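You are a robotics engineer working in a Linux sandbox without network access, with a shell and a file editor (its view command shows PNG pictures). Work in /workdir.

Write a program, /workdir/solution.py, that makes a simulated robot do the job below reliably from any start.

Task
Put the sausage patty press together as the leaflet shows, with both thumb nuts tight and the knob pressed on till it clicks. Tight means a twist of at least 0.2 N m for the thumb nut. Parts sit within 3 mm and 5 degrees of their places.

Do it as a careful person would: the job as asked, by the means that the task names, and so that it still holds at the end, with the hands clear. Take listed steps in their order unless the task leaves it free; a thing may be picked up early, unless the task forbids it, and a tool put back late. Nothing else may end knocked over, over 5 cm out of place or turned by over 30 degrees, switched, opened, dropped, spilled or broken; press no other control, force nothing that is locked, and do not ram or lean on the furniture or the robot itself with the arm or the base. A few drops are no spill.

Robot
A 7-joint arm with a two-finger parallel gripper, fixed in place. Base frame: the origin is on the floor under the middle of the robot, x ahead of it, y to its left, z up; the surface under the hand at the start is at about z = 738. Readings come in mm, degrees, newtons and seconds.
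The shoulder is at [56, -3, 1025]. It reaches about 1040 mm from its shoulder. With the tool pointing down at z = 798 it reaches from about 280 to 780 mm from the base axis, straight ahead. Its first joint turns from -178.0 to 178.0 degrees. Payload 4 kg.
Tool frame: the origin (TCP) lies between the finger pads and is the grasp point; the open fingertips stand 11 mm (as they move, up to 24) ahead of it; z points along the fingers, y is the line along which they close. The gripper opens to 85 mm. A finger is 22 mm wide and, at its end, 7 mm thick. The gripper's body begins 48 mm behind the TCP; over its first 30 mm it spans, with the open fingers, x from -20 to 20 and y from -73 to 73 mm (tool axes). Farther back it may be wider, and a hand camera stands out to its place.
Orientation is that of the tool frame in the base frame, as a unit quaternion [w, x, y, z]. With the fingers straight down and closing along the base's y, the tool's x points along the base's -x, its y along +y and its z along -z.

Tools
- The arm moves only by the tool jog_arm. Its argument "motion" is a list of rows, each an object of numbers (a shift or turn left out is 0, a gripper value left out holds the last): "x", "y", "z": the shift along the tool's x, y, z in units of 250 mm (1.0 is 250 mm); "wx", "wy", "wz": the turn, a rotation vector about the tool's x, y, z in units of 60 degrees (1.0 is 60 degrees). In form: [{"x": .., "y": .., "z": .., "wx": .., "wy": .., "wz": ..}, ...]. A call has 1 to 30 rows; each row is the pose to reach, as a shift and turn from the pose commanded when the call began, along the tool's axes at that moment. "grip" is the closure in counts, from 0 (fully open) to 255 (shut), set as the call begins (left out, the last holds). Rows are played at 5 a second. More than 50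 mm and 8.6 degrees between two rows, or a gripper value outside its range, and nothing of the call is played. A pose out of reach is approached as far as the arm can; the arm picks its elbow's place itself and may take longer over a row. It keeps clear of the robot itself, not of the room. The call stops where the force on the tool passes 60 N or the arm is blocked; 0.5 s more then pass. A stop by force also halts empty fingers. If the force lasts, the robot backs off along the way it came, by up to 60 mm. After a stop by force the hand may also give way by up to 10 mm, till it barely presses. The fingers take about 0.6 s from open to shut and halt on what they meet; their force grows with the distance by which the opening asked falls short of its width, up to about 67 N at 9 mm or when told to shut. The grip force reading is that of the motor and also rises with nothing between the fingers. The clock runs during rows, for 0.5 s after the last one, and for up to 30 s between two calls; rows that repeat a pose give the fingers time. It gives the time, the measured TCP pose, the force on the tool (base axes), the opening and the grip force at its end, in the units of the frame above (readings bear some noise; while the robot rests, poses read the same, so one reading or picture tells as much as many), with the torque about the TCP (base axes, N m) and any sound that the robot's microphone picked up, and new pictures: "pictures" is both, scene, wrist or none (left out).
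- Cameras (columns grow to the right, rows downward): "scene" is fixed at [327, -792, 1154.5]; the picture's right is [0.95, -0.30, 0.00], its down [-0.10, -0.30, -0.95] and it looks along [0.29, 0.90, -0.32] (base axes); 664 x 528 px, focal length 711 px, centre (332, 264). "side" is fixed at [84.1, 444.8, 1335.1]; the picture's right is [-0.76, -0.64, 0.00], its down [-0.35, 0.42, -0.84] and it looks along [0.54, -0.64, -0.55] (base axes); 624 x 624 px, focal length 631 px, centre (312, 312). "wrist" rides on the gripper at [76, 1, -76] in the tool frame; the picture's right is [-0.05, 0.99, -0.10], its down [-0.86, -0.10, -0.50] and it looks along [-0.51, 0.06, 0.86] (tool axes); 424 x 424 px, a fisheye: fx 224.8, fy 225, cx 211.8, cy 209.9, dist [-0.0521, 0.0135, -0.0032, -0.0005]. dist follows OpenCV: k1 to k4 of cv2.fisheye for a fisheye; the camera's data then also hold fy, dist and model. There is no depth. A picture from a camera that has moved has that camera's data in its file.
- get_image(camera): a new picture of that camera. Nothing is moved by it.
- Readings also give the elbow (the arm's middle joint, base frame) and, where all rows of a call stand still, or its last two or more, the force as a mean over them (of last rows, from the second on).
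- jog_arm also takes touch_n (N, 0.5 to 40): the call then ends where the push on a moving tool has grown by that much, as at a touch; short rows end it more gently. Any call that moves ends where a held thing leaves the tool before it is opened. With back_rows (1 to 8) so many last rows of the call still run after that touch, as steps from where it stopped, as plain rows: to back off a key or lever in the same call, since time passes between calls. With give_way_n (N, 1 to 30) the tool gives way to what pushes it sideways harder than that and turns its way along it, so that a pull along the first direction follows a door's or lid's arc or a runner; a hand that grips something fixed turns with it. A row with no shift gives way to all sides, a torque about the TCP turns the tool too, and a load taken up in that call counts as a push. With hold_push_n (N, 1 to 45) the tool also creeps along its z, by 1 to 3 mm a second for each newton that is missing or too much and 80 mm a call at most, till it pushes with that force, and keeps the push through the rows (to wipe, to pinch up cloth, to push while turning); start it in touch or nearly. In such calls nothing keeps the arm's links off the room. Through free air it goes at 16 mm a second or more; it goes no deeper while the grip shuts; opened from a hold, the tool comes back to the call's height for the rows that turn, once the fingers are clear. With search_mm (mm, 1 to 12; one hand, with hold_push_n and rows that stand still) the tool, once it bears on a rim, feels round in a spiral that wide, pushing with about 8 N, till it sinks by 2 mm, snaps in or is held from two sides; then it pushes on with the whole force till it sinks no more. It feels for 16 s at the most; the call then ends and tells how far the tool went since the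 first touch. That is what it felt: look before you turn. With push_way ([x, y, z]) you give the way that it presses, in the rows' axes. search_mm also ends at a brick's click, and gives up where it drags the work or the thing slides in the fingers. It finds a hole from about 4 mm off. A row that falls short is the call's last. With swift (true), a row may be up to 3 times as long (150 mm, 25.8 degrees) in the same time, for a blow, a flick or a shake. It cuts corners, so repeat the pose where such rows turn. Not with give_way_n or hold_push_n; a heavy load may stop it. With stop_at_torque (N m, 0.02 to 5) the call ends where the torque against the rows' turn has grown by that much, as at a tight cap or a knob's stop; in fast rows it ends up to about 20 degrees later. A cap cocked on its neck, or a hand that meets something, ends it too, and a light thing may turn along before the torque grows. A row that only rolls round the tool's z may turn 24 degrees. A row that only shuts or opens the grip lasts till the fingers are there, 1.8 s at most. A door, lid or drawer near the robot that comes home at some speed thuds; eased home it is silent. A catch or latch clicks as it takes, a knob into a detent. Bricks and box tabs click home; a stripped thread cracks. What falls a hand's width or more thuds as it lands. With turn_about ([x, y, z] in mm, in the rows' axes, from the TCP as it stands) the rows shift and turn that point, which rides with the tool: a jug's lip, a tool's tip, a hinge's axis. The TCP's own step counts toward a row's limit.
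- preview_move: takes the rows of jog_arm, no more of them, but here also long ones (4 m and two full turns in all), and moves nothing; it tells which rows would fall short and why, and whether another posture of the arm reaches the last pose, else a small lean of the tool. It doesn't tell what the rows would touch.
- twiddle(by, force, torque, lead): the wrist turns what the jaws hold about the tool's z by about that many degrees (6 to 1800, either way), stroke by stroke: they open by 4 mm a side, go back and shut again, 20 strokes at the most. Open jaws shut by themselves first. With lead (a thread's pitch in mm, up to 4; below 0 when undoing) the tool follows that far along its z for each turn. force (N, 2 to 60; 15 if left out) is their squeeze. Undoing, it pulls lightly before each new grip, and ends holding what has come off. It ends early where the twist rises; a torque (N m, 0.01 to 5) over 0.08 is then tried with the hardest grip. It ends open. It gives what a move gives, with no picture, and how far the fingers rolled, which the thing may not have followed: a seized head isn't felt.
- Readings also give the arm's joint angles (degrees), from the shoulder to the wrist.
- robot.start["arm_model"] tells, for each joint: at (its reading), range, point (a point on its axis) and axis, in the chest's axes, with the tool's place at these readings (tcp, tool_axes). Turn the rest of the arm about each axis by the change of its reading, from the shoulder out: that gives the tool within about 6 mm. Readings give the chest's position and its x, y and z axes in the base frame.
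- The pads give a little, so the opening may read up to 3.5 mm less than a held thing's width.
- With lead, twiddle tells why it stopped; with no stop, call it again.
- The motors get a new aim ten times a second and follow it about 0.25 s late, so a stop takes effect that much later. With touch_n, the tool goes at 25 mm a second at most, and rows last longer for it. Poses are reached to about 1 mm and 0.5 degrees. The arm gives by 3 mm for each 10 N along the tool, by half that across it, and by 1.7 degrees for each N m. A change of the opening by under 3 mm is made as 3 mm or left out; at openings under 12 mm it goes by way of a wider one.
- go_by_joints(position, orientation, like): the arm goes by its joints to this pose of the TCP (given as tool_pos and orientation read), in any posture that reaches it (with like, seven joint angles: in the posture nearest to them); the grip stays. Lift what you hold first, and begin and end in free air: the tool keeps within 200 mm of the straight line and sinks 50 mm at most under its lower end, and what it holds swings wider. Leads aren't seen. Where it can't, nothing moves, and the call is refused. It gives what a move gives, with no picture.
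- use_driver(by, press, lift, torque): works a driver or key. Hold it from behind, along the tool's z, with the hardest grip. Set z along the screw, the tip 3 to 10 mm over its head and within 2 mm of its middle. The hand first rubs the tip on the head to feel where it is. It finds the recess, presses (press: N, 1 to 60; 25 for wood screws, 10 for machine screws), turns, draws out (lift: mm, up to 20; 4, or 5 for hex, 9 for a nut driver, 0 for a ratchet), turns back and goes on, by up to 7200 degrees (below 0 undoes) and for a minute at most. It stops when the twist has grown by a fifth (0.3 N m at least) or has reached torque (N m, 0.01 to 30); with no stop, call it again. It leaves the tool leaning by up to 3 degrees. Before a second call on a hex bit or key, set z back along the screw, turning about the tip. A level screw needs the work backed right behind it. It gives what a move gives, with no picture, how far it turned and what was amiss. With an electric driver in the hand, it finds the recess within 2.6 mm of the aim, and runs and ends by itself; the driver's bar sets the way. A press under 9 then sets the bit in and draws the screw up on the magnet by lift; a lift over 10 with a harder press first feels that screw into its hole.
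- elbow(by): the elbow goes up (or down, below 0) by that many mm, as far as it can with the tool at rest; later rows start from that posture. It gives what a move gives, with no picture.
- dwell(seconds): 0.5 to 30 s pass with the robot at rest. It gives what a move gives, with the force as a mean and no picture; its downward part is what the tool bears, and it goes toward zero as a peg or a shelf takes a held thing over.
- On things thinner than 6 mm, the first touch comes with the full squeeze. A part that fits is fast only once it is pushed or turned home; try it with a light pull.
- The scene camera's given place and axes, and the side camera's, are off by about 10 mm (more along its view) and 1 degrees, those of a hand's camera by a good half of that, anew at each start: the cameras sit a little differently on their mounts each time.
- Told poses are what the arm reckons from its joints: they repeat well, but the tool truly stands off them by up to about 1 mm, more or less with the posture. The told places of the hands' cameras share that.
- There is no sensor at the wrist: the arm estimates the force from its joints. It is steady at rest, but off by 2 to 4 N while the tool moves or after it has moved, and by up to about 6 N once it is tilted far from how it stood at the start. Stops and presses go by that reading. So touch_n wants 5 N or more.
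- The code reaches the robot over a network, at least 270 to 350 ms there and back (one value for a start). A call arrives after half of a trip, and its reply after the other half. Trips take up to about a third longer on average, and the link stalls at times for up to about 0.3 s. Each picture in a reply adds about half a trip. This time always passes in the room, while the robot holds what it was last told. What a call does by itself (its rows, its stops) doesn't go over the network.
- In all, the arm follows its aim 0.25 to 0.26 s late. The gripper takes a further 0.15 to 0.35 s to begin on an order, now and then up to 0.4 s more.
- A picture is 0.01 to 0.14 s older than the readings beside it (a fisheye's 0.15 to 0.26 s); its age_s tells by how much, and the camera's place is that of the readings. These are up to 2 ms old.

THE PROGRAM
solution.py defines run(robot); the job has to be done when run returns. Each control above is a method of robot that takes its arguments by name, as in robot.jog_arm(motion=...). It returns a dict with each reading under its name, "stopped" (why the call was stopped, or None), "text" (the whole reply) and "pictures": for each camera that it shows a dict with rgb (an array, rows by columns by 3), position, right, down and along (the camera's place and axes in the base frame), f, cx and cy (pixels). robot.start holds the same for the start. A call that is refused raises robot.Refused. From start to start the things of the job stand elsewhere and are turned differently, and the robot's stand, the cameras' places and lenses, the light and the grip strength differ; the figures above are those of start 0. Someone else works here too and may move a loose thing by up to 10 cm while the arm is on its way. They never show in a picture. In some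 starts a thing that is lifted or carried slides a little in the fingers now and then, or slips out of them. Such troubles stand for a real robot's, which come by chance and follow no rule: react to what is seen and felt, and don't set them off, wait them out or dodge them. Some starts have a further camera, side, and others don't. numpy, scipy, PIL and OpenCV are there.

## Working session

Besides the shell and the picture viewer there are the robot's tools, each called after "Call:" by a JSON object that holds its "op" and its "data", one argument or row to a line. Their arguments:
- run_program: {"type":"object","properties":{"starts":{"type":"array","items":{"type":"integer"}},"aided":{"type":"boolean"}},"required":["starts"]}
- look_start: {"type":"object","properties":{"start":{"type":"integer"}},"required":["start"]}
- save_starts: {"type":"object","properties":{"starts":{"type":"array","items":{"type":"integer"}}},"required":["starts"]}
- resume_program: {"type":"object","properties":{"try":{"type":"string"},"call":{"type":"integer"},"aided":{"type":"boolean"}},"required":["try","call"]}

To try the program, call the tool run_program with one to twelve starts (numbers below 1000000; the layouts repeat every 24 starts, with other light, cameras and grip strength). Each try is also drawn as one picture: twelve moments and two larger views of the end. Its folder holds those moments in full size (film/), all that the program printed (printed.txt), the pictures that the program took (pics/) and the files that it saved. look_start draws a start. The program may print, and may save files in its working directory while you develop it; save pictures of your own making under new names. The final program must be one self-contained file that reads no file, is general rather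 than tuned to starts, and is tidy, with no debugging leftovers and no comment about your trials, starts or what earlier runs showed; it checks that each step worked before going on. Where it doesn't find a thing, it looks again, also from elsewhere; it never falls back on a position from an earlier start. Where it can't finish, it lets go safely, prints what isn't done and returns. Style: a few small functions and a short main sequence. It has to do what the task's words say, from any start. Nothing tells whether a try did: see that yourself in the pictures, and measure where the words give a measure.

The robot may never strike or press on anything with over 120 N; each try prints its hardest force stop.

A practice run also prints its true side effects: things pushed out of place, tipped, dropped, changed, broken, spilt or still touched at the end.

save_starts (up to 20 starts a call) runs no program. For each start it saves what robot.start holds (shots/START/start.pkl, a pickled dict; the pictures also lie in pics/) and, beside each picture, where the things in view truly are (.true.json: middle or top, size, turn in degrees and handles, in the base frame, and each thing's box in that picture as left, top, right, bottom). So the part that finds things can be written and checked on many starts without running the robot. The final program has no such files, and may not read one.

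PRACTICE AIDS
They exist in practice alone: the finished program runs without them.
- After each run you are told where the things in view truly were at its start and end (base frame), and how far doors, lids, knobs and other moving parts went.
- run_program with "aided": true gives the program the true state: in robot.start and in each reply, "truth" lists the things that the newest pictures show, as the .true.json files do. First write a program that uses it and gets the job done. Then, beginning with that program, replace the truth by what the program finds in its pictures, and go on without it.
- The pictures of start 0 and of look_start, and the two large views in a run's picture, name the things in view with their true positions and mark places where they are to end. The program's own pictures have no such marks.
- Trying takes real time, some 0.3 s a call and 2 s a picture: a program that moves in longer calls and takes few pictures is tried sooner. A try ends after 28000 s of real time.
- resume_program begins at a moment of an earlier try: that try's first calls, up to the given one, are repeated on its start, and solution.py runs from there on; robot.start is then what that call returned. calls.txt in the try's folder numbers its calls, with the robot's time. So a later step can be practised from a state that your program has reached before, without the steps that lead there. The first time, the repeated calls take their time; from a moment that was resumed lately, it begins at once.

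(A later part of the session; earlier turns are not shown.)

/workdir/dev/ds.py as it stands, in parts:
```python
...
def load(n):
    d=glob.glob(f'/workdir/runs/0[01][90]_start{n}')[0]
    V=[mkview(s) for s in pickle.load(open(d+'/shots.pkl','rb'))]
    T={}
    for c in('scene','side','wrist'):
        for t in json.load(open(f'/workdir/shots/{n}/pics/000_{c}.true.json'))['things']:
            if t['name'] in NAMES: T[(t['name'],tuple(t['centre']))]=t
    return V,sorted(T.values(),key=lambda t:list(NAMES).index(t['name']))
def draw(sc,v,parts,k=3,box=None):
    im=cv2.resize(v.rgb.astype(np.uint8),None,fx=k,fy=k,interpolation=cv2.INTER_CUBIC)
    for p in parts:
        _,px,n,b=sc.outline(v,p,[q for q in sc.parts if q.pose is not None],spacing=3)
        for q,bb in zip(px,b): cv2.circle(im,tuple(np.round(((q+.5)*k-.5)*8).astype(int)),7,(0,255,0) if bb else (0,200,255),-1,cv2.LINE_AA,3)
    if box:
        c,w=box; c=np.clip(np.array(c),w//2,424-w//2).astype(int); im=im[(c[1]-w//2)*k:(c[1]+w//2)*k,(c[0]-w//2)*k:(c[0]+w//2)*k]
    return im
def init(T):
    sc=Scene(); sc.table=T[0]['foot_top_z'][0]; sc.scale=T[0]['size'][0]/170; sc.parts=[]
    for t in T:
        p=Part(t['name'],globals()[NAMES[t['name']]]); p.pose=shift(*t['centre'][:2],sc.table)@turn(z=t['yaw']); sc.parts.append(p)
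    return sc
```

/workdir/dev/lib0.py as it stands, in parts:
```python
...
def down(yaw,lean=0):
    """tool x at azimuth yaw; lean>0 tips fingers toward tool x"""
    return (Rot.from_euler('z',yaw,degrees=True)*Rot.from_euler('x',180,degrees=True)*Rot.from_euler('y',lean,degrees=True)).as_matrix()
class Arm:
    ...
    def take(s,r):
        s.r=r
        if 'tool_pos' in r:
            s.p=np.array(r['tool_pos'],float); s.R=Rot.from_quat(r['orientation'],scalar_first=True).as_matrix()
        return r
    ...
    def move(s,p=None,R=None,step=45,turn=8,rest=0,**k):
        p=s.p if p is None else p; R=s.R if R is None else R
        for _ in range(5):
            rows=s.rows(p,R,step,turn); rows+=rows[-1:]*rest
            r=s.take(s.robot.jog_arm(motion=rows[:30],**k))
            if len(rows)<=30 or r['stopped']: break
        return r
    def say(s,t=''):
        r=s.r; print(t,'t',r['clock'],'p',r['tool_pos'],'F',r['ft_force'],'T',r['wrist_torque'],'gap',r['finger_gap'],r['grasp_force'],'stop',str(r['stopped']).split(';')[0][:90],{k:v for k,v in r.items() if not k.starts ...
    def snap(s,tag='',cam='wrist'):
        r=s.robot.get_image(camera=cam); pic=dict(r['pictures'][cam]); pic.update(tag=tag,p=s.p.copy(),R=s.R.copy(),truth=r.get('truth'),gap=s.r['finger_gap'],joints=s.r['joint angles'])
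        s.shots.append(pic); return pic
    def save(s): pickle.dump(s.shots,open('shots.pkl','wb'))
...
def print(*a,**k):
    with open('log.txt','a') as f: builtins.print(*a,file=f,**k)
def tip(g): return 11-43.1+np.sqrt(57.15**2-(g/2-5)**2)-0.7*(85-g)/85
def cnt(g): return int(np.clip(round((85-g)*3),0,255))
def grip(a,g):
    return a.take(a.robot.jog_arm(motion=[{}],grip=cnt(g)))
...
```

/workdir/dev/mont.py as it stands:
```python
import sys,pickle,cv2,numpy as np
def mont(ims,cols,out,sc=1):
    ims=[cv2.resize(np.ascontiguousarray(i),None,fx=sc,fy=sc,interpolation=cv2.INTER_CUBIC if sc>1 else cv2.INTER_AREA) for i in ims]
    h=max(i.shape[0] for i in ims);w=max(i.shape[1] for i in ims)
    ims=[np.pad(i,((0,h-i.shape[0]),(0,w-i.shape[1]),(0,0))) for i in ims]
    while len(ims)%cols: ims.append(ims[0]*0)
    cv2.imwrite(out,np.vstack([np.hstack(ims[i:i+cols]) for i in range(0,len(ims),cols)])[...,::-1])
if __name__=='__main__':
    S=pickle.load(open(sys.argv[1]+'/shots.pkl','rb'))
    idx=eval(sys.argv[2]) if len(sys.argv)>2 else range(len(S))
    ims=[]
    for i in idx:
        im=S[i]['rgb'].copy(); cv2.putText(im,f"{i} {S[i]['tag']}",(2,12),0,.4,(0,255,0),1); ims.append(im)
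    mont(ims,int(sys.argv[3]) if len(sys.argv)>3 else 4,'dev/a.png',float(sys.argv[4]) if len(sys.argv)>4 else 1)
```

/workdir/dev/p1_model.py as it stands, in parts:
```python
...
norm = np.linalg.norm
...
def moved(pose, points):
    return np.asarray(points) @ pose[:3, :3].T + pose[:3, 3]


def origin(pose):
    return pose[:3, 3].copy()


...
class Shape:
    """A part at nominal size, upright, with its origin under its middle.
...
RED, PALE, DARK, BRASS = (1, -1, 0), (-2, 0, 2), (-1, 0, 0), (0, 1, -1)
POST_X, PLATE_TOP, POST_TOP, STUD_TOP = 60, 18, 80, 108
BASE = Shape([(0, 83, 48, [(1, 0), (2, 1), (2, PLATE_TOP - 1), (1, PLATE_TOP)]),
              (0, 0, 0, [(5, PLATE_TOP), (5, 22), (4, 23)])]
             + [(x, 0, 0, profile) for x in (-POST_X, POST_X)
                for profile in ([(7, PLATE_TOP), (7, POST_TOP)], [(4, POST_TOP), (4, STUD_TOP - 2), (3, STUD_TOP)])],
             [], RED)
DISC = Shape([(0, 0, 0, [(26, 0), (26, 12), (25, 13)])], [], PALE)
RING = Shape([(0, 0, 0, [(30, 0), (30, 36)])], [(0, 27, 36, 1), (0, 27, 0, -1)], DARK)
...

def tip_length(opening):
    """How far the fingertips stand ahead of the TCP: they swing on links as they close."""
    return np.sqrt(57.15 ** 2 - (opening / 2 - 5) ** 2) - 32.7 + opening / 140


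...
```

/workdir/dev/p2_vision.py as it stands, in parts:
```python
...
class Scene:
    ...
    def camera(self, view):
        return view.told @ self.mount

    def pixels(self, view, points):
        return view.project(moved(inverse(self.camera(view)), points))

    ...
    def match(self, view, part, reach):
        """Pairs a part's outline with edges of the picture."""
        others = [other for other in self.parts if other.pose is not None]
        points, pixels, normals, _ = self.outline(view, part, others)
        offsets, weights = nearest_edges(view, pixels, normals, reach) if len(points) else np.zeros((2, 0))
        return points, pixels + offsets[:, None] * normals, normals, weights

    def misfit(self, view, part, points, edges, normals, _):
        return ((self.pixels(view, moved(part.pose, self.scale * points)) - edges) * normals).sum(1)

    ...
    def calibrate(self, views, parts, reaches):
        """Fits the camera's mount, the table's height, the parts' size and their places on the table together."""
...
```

```bash
cd /workdir/dev; cat > t2.py <<'E'
from ds import *
C=pickle.load(open('cal.pkl','rb'))
n=int(sys.argv[1]); V,T=load(n); sc=init(T); sc.mount,sc.table,sc.scale,P=C[n]
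for p,q in zip(sc.parts,P): p.pose=q
ims=[]
def crop(v,p,pt,w=90): ims.append(draw(sc,v,[p],4,(sc.pixels(v,moved(p.pose,pt)),w)))
b=sc.parts[0]
crop(V[6],b,[60,0,60]);crop(V[6],b,[-60,0,65]);crop(V[7],b,[0,20,18]);crop(V[8],b,[-60,0,60])
for name in ['grooved disc','patty ring','plunger','cross bar','thumb nut','press knob']:
    c=[(norm(origin(sc.camera(v))-origin(p.pose)),i,p) for i,v in enumerate(V) for p in sc.parts if p.name==name and v.tag.startswith(name)]
    _,i,p=min(c,key=lambda x:x[0]); crop(V[i],p,[35*(name=='cross bar'),0,p.shape.height*.55])
mont(ims,5,'a.png')
E
python3 t2.py 0
```

```text
(no output)
```

View /workdir/dev/a.png

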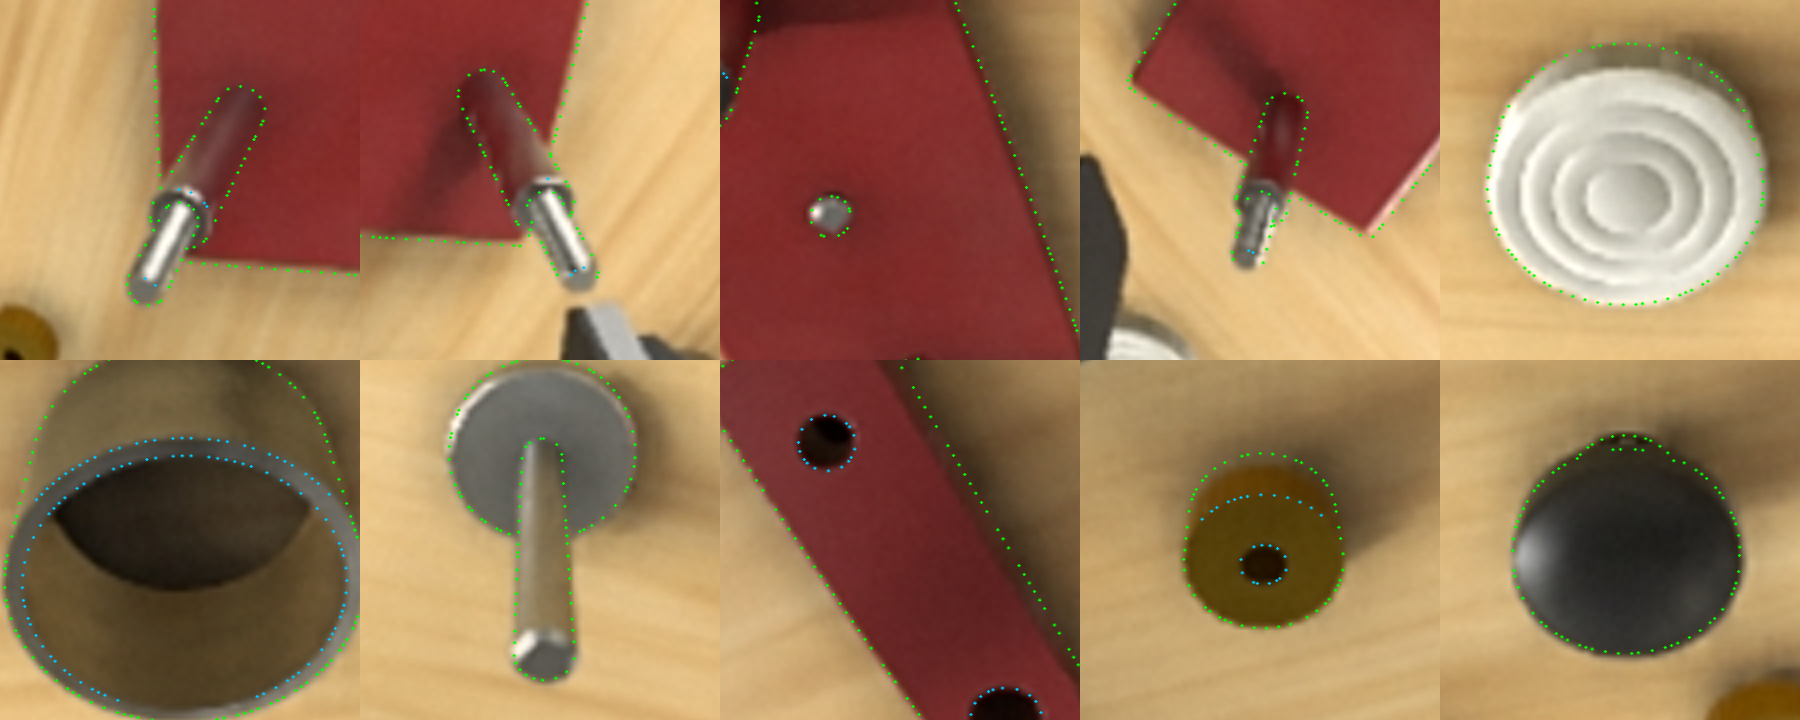

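```bash
cd /workdir; cat dev/lib0.py > solution.py; cat >> solution.py <<'E'
def run(robot):
    a=Arm(robot)
    q=Rot.from_matrix(down(0,10)).as_quat(scalar_first=True)
    a.take(robot.go_by_joints(position=[490,80,1040],orientation=q.tolist(),like=[10,20,0,90,0,60,-10]))
    T={}
    for t in robot.start['truth']: T.setdefault(t['name'],t)
    B=T['press base']; s=B['size'][0]/170; z0=B['foot_top_z'][0]
    cam=robot.start['pictures']['scene']; al=cam['along']; h=np.array([al[0],al[1],0]); h/=np.linalg.norm(h); yaw=np.degrees(np.arctan2(h[1],h[0]))
    for n,w,zt in(('thumb nut',30,6),('press knob',40,16),('grooved disc',52,3),('patty ring',60,18),('plunger',11,40),('cross bar',28,3)):
        c=T[n]['centre']; z=z0+zt+tip(w*s); y0=yaw if n!='cross bar' else T[n]['yaw']
        a.move([c[0],c[1],z0+150],down(y0),grip=cnt(w+20)); a.move([c[0],c[1],z],down(y0),rest=2); grip(a,0); a.say(n)
        a.move([c[0]-10,c[1],z+150]); 
        p=cam['position']+230*h+[0,0,5]
        a.move([420,-200,1000],down(yaw))
        a.move(p,down(yaw),rest=2); a.say(n); a.snap(n,'scene')
        a.move(p,down(yaw,-35),rest=2); a.say(n); a.snap(n,'scene')
        a.move([420,-200,1000],down(yaw))
        a.move([c[0]-10,c[1],z+150],down(y0)); a.move([c[0],c[1],z+1],down(y0)); grip(a,w+20); a.move([c[0]-10,c[1],z0+160])
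    a.save()
E
```

```text
(no output)
```

Call:
{"op": "run_program", "data": {
  "starts": [1],
  "aided": true
}}

```text
start 1: the program ran to its end; ended at 176 s after 85 calls; force stops 0; side effects: none; picture: runs/011_start1/film.png
truly, at the start (base frame, mm): press base middle [626.0, 115.0, 785.0], turned -117.0 degrees; grooved disc middle [494.0, 22.0, 741.0], turned 36.0 degrees; patty ring middle [763.0, 60.0, 752.0], turned 3.0 degrees; plunger middle [480.0, 179.0, 785.0], turned -21.0 degrees; cross bar middle [739.0, -70.0, 742.0], turned 34.0 degrees; thumb nut middle [424.0, -22.0, 743.0], turned -177.0 degrees; thumb nut middle [539.0, 291.0, 743.0], turned -86.0 degrees; press knob middle [570.0, -49.0, 751.0], turned 103.0 degrees
truly, at the end (base frame, mm): press base middle [626.0, 115.0, 785.0], turned -117.0 degrees; grooved disc middle [494.0, 22.0, 741.0], turned 36.0 degrees; patty ring middle [763.0, 61.0, 752.0], turned 3.0 degrees; plunger middle [480.0, 179.0, 785.0], turned -21.0 degrees; cross bar middle [740.0, -70.0, 742.0], turned 34.0 degrees; thumb nut middle [423.0, -22.0, 743.0], turned -177.0 degrees; thumb nut middle [539.0, 291.0, 743.0], turned -86.0 degrees; press knob middle [567.0, -47.0, 751.0], turned 102.0 degrees; sausage patty middle [747.0, -186.0, 745.0], turned -14.0 degrees; sausage patty middle [666.0, -187.0, 745.0], turned -84.0 degrees; small sheet pan middle [667.0, -225.0, 739.0], turned -89.0 degrees; sausage patty middle [586.0, -189.0, 745.0], turned -154.0 degrees; biscuit bottom middle [748.0, -261.0, 747.0], turned -39.0 degrees; biscuit bottom middle [667.0, -263.0, 747.0], turned -109.0 degrees; biscuit bottom middle [587.0, -264.0, 747.0], turned -179.0 degrees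; leaflet middle [922.0, 212.0, 862.0], turned -93.0 degrees
```

```bash
cd /workdir; d=$(ls -d runs/*|tail -1); cut -c1-200 $d/log.txt | sed -E 's/ F .*gap/ gap/; s/\{.mean.*//' | awk 'NR%3!=2'; python3 - $d <<'E'
import sys; sys.path.insert(0,'dev')
from mont import *
S=pickle.load(open(sys.argv[1]+'/shots.pkl','rb')); ims=[]
for s in S:
    d=s['p']+s['R'][:,2]*(45 if s['tag']=='plunger' else 20)-s['position']; u,v=(s['f']*np.array([d@s['right'],d@s['down']])/(d@s['along'])+[s['cx'],s['cy']]).astype(int)
    w=110 if s['tag'] in('patty ring','plunger','grooved disc','cross bar') else 73
    v=max(v,w); ims.append(cv2.resize((255*(s['rgb'][v-w:v+w,u-w:u+w]/255)**.6).astype(np.uint8),(380,380),interpolation=cv2.INTER_CUBIC))
mont(ims,4,'dev/a.png')
E
```

```text
thumb nut t 14.3 p [424.4, -21.2, 764.8] gap 26.8 42.4 stop None 
thumb nut t 25.2 p [161.3, -270.7, 1174.0] gap 26.8 42.8 stop None 
press knob t 40.5 p [569.9, -49.0, 773.4] gap 36.8 42.7 stop None 
press knob t 49.8 p [161.9, -270.1, 1172.9] gap 36.8 42.7 stop None 
grooved disc t 66.5 p [494.1, 21.6, 759.7] gap 48.0 42.5 stop None 
grooved disc t 76.0 p [162.0, -270.1, 1173.8] gap 48.0 42.5 stop None 
patty ring t 94.6 p [762.4, 60.4, 773.0] gap 54.8 42.8 stop None 
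patty ring t 105.1 p [162.1, -270.5, 1172.6] gap 54.8 43.0 stop None 
plunger t 123.1 p [480.5, 179.0, 799.9] gap 11.2 42.6 stop None 
plunger t 134.8 p [162.0, -270.9, 1174.0] gap 11.2 43.1 stop None 
cross bar t 154.2 p [737.8, -71.3, 761.8] gap 26.0 42.6 stop None 
cross bar t 164.6 p [162.5, -270.2, 1173.7] gap 26.0 42.2 stop None 
```

View /workdir/dev/a.png

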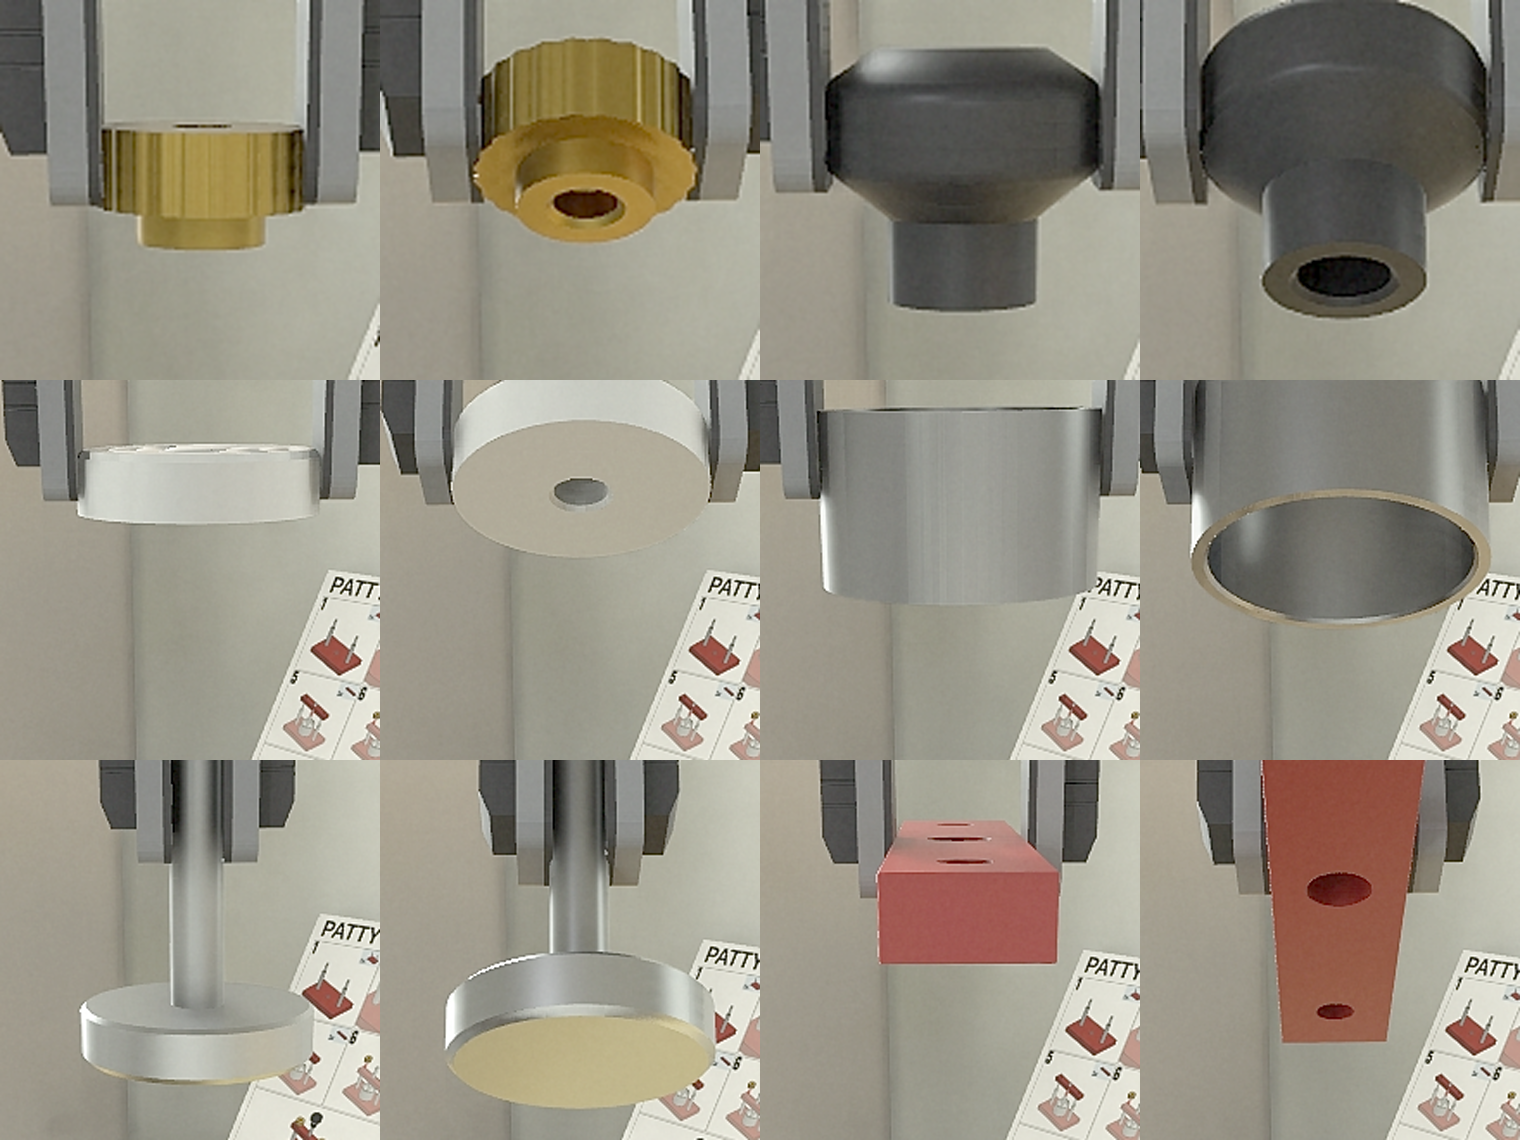

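```bash
cd /workdir/dev
python3 - <<'E'
s=open('p1_model.py').read()
a=s.index('DISC = Shape'); b=s.index('def tip_length')
s=s[:a]+'''DISC = Shape([(0, 0, 0, [(26, 0), (26, 12.3)])], [(0, 6.5, 0, -1)], PALE)
RING = Shape([(0, 0, 0, [(30, 0), (30, 36)])], [(0, 27, 36, 1), (0, 27, 0, -1)], DARK)
PLUNGER = Shape([(0, 0, 0, [(26, 0.7), (26, 11.3)]), (0, 0, 0, [(6, 12), (6, 106.5), (4.5, 108)])], [], PALE)
BAR = Shape([(0, 79, 13, [(1, 0), (1, 14)])],
            [(x, r, 14, 1) for x, r in ((-POST_X, 4.7), (0, 6.7), (POST_X, 4.7))], RED)
NUT = Shape([(0, 0, 0, [(9, 0), (9, 4)]), (0, 0, 0, [(14.5, 4), (14.5, 16)])], [(0, 4.4, 16, 1), (0, 4.4, 0, -1)], BRASS)
KNOB = Shape([(0, 0, 0, [(10.5, 0), (10.5, 12), (20, 18), (20, 30), (12.5, 35)])], [(0, 6.5, 0, -1)], DARK)


'''+s[b:]
open('p1_model.py','w').write(s)
E
cat > t3.py <<'E'
from ds import *
from collections import defaultdict
C=pickle.load(open('cal.pkl','rb')); G=defaultdict(list); R=[]
for n in range(24):
    if n in(4,5,11,12,15): continue
    V,T=load(n); sc=init(T); sc.mount,sc.table,sc.scale,P=C[n]
    for p,q in zip(sc.parts,P): p.pose=q
    sc.calibrate(V,sc.parts,(3,2,1.5)); C[n]=(sc.mount,sc.table,sc.scale,[p.pose for p in sc.parts])
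    R.append((sc.table-np.mean([t['foot_top_z'][0] for t in T]),sc.scale-T[0]['size'][0]/170))
    for v in V:
        for p in sc.parts:
            if norm(origin(sc.camera(v))-origin(p.pose))>300: continue
            m=sc.match(v,p,2); P0=m[0]
            if not len(P0): continue
            e=sc.misfit(v,p,*m)
            x0=np.where(abs(P0[:,0])>30,60*np.sign(P0[:,0]),0)*(p.shape in(BASE,BAR)); d=P0[:,:2]-np.c_[x0,0*x0]; r=norm(d,axis=1); u=np.c_[d/r[:,None],0*r]
            kind=np.array(['o']*len(r))
            if p.shape in(BASE,BAR):
                bx=r>10; ex=bx&(abs(P0[:,0])>p.shape.solids[0][1]+.01); ey=bx&~ex
                u[ex]=np.sign(P0[ex])*[1,0,0];u[ey]=np.sign(P0[ey])*[0,1,0]; r[ex]=abs(P0[ex,0]); r[ey]=abs(P0[ey,1])
            J=np.array([(sc.misfit(v,p,P0+.01*w,*m[1:])-e)/.01 for w in(u,np.array([0,0,1]),np.c_[np.sign(x0)*(r<10),0*r,0*r])]).T
            zs=np.array([z for s in p.shape.solids for z in s[3][:,1]])
            for i in range(len(e)):
                z=P0[i,2]; rim=abs(zs-z).min()<1e-6
                G[(p.name,round(r[i],1),round(z,1) if rim else -1)].append((*J[i],e[i],m[3][i]))
pickle.dump(C,open('cal.pkl','wb'))
print('table,scale',np.mean(R,0)*[1,100],np.std(R,0)*[1,100])
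for k in sorted(G):
    A=np.array(G[k])
    if len(A)<400: continue
    J,e,w=A[:,:3],A[:,3],A[:,4]; x=np.zeros(3)
    for _ in range(20):
        W=w/(1+((e+J@x)/.5)**2); x=-np.linalg.solve(J.T*W@J+np.eye(3)*3,J.T*W@e)
    print(k[0],float(k[1]),float(k[2]),len(A),'dr,dz,dx',x,'w %.2f mad %.2f'%(w.mean(),np.median(abs(e+J@x))))
E
python3 t3.py
```

```text
table,scale [ 1.32 -1.42] [1.43 0.44]
cross bar 4.7 14.0 2966 dr,dz,dx [-0.53  0.2   0.68] w 0.96 mad 0.30
cross bar 6.7 14.0 2199 dr,dz,dx [-0.43  0.25 -0.  ] w 1.00 mad 0.29
cross bar 14.0 0.0 6368 dr,dz,dx [-0.07 -0.05 -0.  ] w 0.94 mad 0.20
cross bar 14.0 14.0 10743 dr,dz,dx [ 0.02 -0.12 -0.  ] w 0.95 mad 0.19
cross bar 80.0 0.0 685 dr,dz,dx [ 0.34 -0.22 -0.  ] w 0.99 mad 0.34
cross bar 80.0 14.0 1684 dr,dz,dx [ 0.59 -0.01 -0.  ] w 0.92 mad 0.30
grooved disc 26.0 -1.0 445 dr,dz,dx [ 0.35 -0.   -0.  ] w 0.97 mad 0.33
grooved disc 26.0 0.0 3029 dr,dz,dx [-0.03 -0.63 -0.  ] w 0.88 mad 0.45
grooved disc 26.0 12.3 5223 dr,dz,dx [ 0.43 -0.28 -0.  ] w 0.96 mad 0.28
patty ring 27.0 36.0 6046 dr,dz,dx [-0.14  0.44 -0.  ] w 0.98 mad 0.24
patty ring 30.0 -1.0 1936 dr,dz,dx [ 0.16  0.   -0.  ] w 0.80 mad 0.42
patty ring 30.0 0.0 4120 dr,dz,dx [ 0.39 -0.1  -0.  ] w 0.69 mad 0.34
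patty ring 30.0 36.0 7941 dr,dz,dx [ 0.34  0.24 -0.  ] w 0.90 mad 0.28
plunger 6.0 -1.0 3092 dr,dz,dx [-0.13 -0.   -0.  ] w 0.90 mad 0.32
plunger 6.0 12.0 728 dr,dz,dx [-0.1  0.4 -0. ] w 0.93 mad 0.32
plunger 6.0 106.5 609 dr,dz,dx [-0.09  1.21 -0.  ] w 0.94 mad 0.45
plunger 26.0 0.7 2748 dr,dz,dx [-0.24 -0.21 -0.  ] w 0.84 mad 0.62
plunger 26.0 11.3 3713 dr,dz,dx [ 0.28 -0.28 -0.  ] w 0.94 mad 0.35
press base 3.0 108.0 915 dr,dz,dx [0.14 0.26 0.42] w 0.88 mad 0.75
press base 4.0 -1.0 2269 dr,dz,dx [-0.06 -0.    0.52] w 0.93 mad 0.54
press base 4.0 80.0 1508 dr,dz,dx [-0.19  0.42  0.44] w 0.89 mad 0.71
press base 4.0 106.0 980 dr,dz,dx [ 0.08 -0.17  0.49] w 0.90 mad 0.61
press base 5.0 18.0 1009 dr,dz,dx [-0.26  1.14 -0.  ] w 0.97 mad 0.55
press base 5.0 22.0 1056 dr,dz,dx [-0.31 -0.88 -0.  ] w 0.98 mad 0.52
press base 7.0 -1.0 6372 dr,dz,dx [-0.19 -0.    0.67] w 0.88 mad 0.43
press base 7.0 18.0 2557 dr,dz,dx [-0.22 -0.45  0.81] w 0.84 mad 0.37
press base 7.0 80.0 2384 dr,dz,dx [0.06 0.02 0.37] w 0.95 mad 0.49
press base 49.0 18.0 506 dr,dz,dx [-0.25 -0.64 -0.  ] w 0.94 mad 0.45
press base 50.0 1.0 5000 dr,dz,dx [-0.24  1.28 -0.  ] w 0.91 mad 0.52
press base 50.0 17.0 10279 dr,dz,dx [ 0.11 -1.83 -0.  ] w 0.96 mad 0.29
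press base 84.0 18.0 447 dr,dz,dx [-0.27 -0.81 -0.  ] w 0.91 mad 0.21
press base 85.0 1.0 1706 dr,dz,dx [-0.19  0.45 -0.  ] w 0.93 mad 0.37
press base 85.0 17.0 6236 dr,dz,dx [ 0.27 -1.34 -0.  ] w 0.98 mad 0.29
press knob 10.5 0.0 691 dr,dz,dx [ 0.14 -0.1  -0.  ] w 1.00 mad 0.21
press knob 20.0 -1.0 569 dr,dz,dx [-0.22 -0.   -0.  ] w 1.00 mad 0.30
press knob 20.0 18.0 2796 dr,dz,dx [-0.83  0.3  -0.  ] w 0.94 mad 0.36
press knob 20.0 30.0 3284 dr,dz,dx [-0.36 -0.04 -0.  ] w 1.00 mad 0.26
thumb nut 4.4 16.0 3092 dr,dz,dx [-0.56  0.13 -0.  ] w 1.00 mad 0.24
thumb nut 14.5 -1.0 1029 dr,dz,dx [ 0.26 -0.   -0.  ] w 0.96 mad 0.25
thumb nut 14.5 4.0 4440 dr,dz,dx [ 0.08  0.57 -0.  ] w 0.93 mad 0.25
thumb nut 14.5 16.0 7424 dr,dz,dx [ 0.33 -0.11 -0.  ] w 0.90 mad 0.22
```

```bash
cd /workdir && ls && ls dev && cat dev/p1_model.py
```

```text
dev
pics
runs
shots
solution.py
start0
a.png
cal.pkl
ds.py
lib0.py
m_scene0.png
m_scene1.png
m_side0.png
m_side1.png
m_wrist0.png
m_wrist1.png
mont.py
p1_model.py
p2_vision.py
t1.py
t2.py
t3.py
tab.py
tab2.py
"""Puts the patty press together: disc, ring, plunger, cross bar, two thumb nuts, knob.

The parts are found by fitting their outlines to pictures of the wrist camera, whose mount is
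calibrated on them first. Lengths are in mm, angles in degrees, poses are 4 x 4 matrices.
"""
import cv2
import numpy as np
from scipy import ndimage
from scipy.spatial import cKDTree
from scipy.spatial.transform import Rotation

norm = np.linalg.norm


# ---------------------------------------------------------------- poses

def shift(x=0.0, y=0.0, z=0.0):
    pose = np.eye(4)
    pose[:3, 3] = x, y, z
    return pose


def turn(x=0.0, y=0.0, z=0.0):
    pose = np.eye(4)
    pose[:3, :3] = cv2.Rodrigues(np.radians([x, y, z]))[0]
    return pose


def inverse(pose):
    return np.linalg.inv(pose)


def moved(pose, points):
    return np.asarray(points) @ pose[:3, :3].T + pose[:3, 3]


def origin(pose):
    return pose[:3, 3].copy()


def with_origin(pose, point):
    return shift(*(point - origin(pose))) @ pose


def twist(pose):
    """The shift and the rotation vector of a pose."""
    return np.r_[origin(pose), Rotation.from_matrix(pose[:3, :3]).as_rotvec(degrees=True)]


def from_twist(values):
    return shift(*values[:3]) @ turn(*values[3:])


def heading(vector):
    return np.degrees(np.arctan2(vector[1], vector[0]))


def wrap(angle, period=360):
    return (angle + period / 2) % period - period / 2


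# ---------------------------------------------------------------- shapes

class Shape:
    """A part at nominal size, upright, with its origin under its middle.

    solids: (x, half length, half width, profile); a profile of (radius, z) is swept round that rectangle.
    circles: (x, radius, z, facing) of holes and grooves.
    tint: weights of log R, G, B whose sum is higher on the part than around it.
    """

    def __init__(self, solids, circles, tint):
        self.solids = [(x, a, b, np.array(profile, float)) for x, a, b, profile in solids]
        self.tint = tint
        self.height = max(profile[-1, 1] for *_, profile in self.solids)
        edges = [edge for solid in self.solids for edge in self.solid_edges(*solid)]
        edges += [self.rim(x, 0, 0, r, z, (0, up), (0, up), True) for x, r, z, up in circles]
        self.points, self.tangents, self.left, self.right, self.sharp = map(np.concatenate, zip(*edges))

    @staticmethod
    def rim(x, a, b, r, z, below, above, sharp):
        """Points of a level edge, their tangents and the normals of the two faces that meet there."""
        if a:
            long, short = np.linspace(-a, a, int(a)), np.linspace(-b, b, int(b))
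            sides = [(a, v, 0) for v in short] + [(u, b, 1) for u in long]
            u, v, quarter = np.array(sides + [(-u, -v, k + 2) for u, v, k in sides]).T
            angle = quarter * np.pi / 2
        else:
            angle = np.linspace(0, 2 * np.pi, 2 * int(10 + 2 * r), endpoint=False)
            u = v = 0 * angle
        out, up = np.c_[np.cos(angle), np.sin(angle), 0 * angle], np.array([0, 0, 1])
        return (np.c_[x + u, v, z + 0 * u] + r * out, np.cross(up, out), below[0] * out + below[1] * up,
                above[0] * out + above[1] * up, np.full(len(u), sharp))

    def solid_edges(self, x, a, b, profile):
        """The rims of a solid and, on a round one, the lines up its side that may form its outline."""
        steps = np.diff(profile, axis=0)
        normals = np.vstack([(0, -1), steps[:, ::-1] * (1, -1) / norm(steps, axis=1)[:, None], (0, 1)])
        for (r, z), below, above in zip(profile, normals, normals[1:]):
            yield self.rim(x, a, b, r, z, below, above, below @ above < 0.5)
        for start, step, normal in zip(profile, steps, normals[1:] if a == 0 else []):
            for share in np.arange(0.7, norm(step), 2) / norm(step):
                points, tangents, out, _, sharp = self.rim(x, 0, 0, *(start + share * step), normal, normal, False)
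                spread = tangents * np.tan(np.pi / len(points))
                yield points, np.cross(out, tangents), out - spread, out + spread, sharp

    def distance(self, points):
        """Rough distance to the surface, below 0 inside."""
        x, y, z = np.moveaxis(points, -1, 0)
        gaps = []
        for middle, a, b, profile in self.solids:
            radius = np.hypot(np.maximum(abs(x - middle) - a, 0), np.maximum(abs(y) - b, 0))
            ends = np.maximum(profile[0, 1] - z, z - profile[-1, 1])
            gaps.append(np.maximum(radius - np.interp(z, profile[:, 1], profile[:, 0]), ends))
        return np.min(gaps, axis=0)


RED, PALE, DARK, BRASS = (1, -1, 0), (-2, 0, 2), (-1, 0, 0), (0, 1, -1)
POST_X, PLATE_TOP, POST_TOP, STUD_TOP = 60, 18, 80, 108
BASE = Shape([(0, 83, 48, [(1, 0), (2, 1), (2, PLATE_TOP - 1), (1, PLATE_TOP)]),
              (0, 0, 0, [(5, PLATE_TOP), (5, 22), (4, 23)])]
             + [(x, 0, 0, profile) for x in (-POST_X, POST_X)
                for profile in ([(7, PLATE_TOP), (7, POST_TOP)], [(4, POST_TOP), (4, STUD_TOP - 2), (3, STUD_TOP)])],
             [], RED)
DISC = Shape([(0, 0, 0, [(26, 0), (26, 12.3)])], [(0, 6.5, 0, -1)], PALE)
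RING = Shape([(0, 0, 0, [(30, 0), (30, 36)])], [(0, 27, 36, 1), (0, 27, 0, -1)], DARK)
PLUNGER = Shape([(0, 0, 0, [(26, 0.7), (26, 11.3)]), (0, 0, 0, [(6, 12), (6, 106.5), (4.5, 108)])], [], PALE)
BAR = Shape([(0, 79, 13, [(1, 0), (1, 14)])],
            [(x, r, 14, 1) for x, r in ((-POST_X, 4.7), (0, 6.7), (POST_X, 4.7))], RED)
NUT = Shape([(0, 0, 0, [(9, 0), (9, 4)]), (0, 0, 0, [(14.5, 4), (14.5, 16)])], [(0, 4.4, 16, 1), (0, 4.4, 0, -1)], BRASS)
KNOB = Shape([(0, 0, 0, [(10.5, 0), (10.5, 12), (20, 18), (20, 30), (12.5, 35)])], [(0, 6.5, 0, -1)], DARK)


def tip_length(opening):
    """How far the fingertips stand ahead of the TCP: they swing on links as they close."""
    return np.sqrt(57.15 ** 2 - (opening / 2 - 5) ** 2) - 32.7 + opening / 140


def hand_distance(points, opening):
    """Rough distance of points in the tool frame to the fingers, their links and the gripper's body."""
    x, y, z = np.moveaxis(points, -1, 0)
    x, y, back = abs(x), abs(y), tip_length(opening) - z
    fingers = np.max([x - 11, opening / 2 - y, y - opening / 2 - 7 - 0.3 * np.maximum(back, 0), -back, back - 40], 0)
    links = np.max([x - 20, 0.7 * (y - opening / 2 + 18 - back), y - 73, 36 - back], 0)
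    return np.minimum(fingers, links)


class Part:
    def __init__(self, name, shape):
        self.name, self.shape = name, shape
        self.pose = None
```

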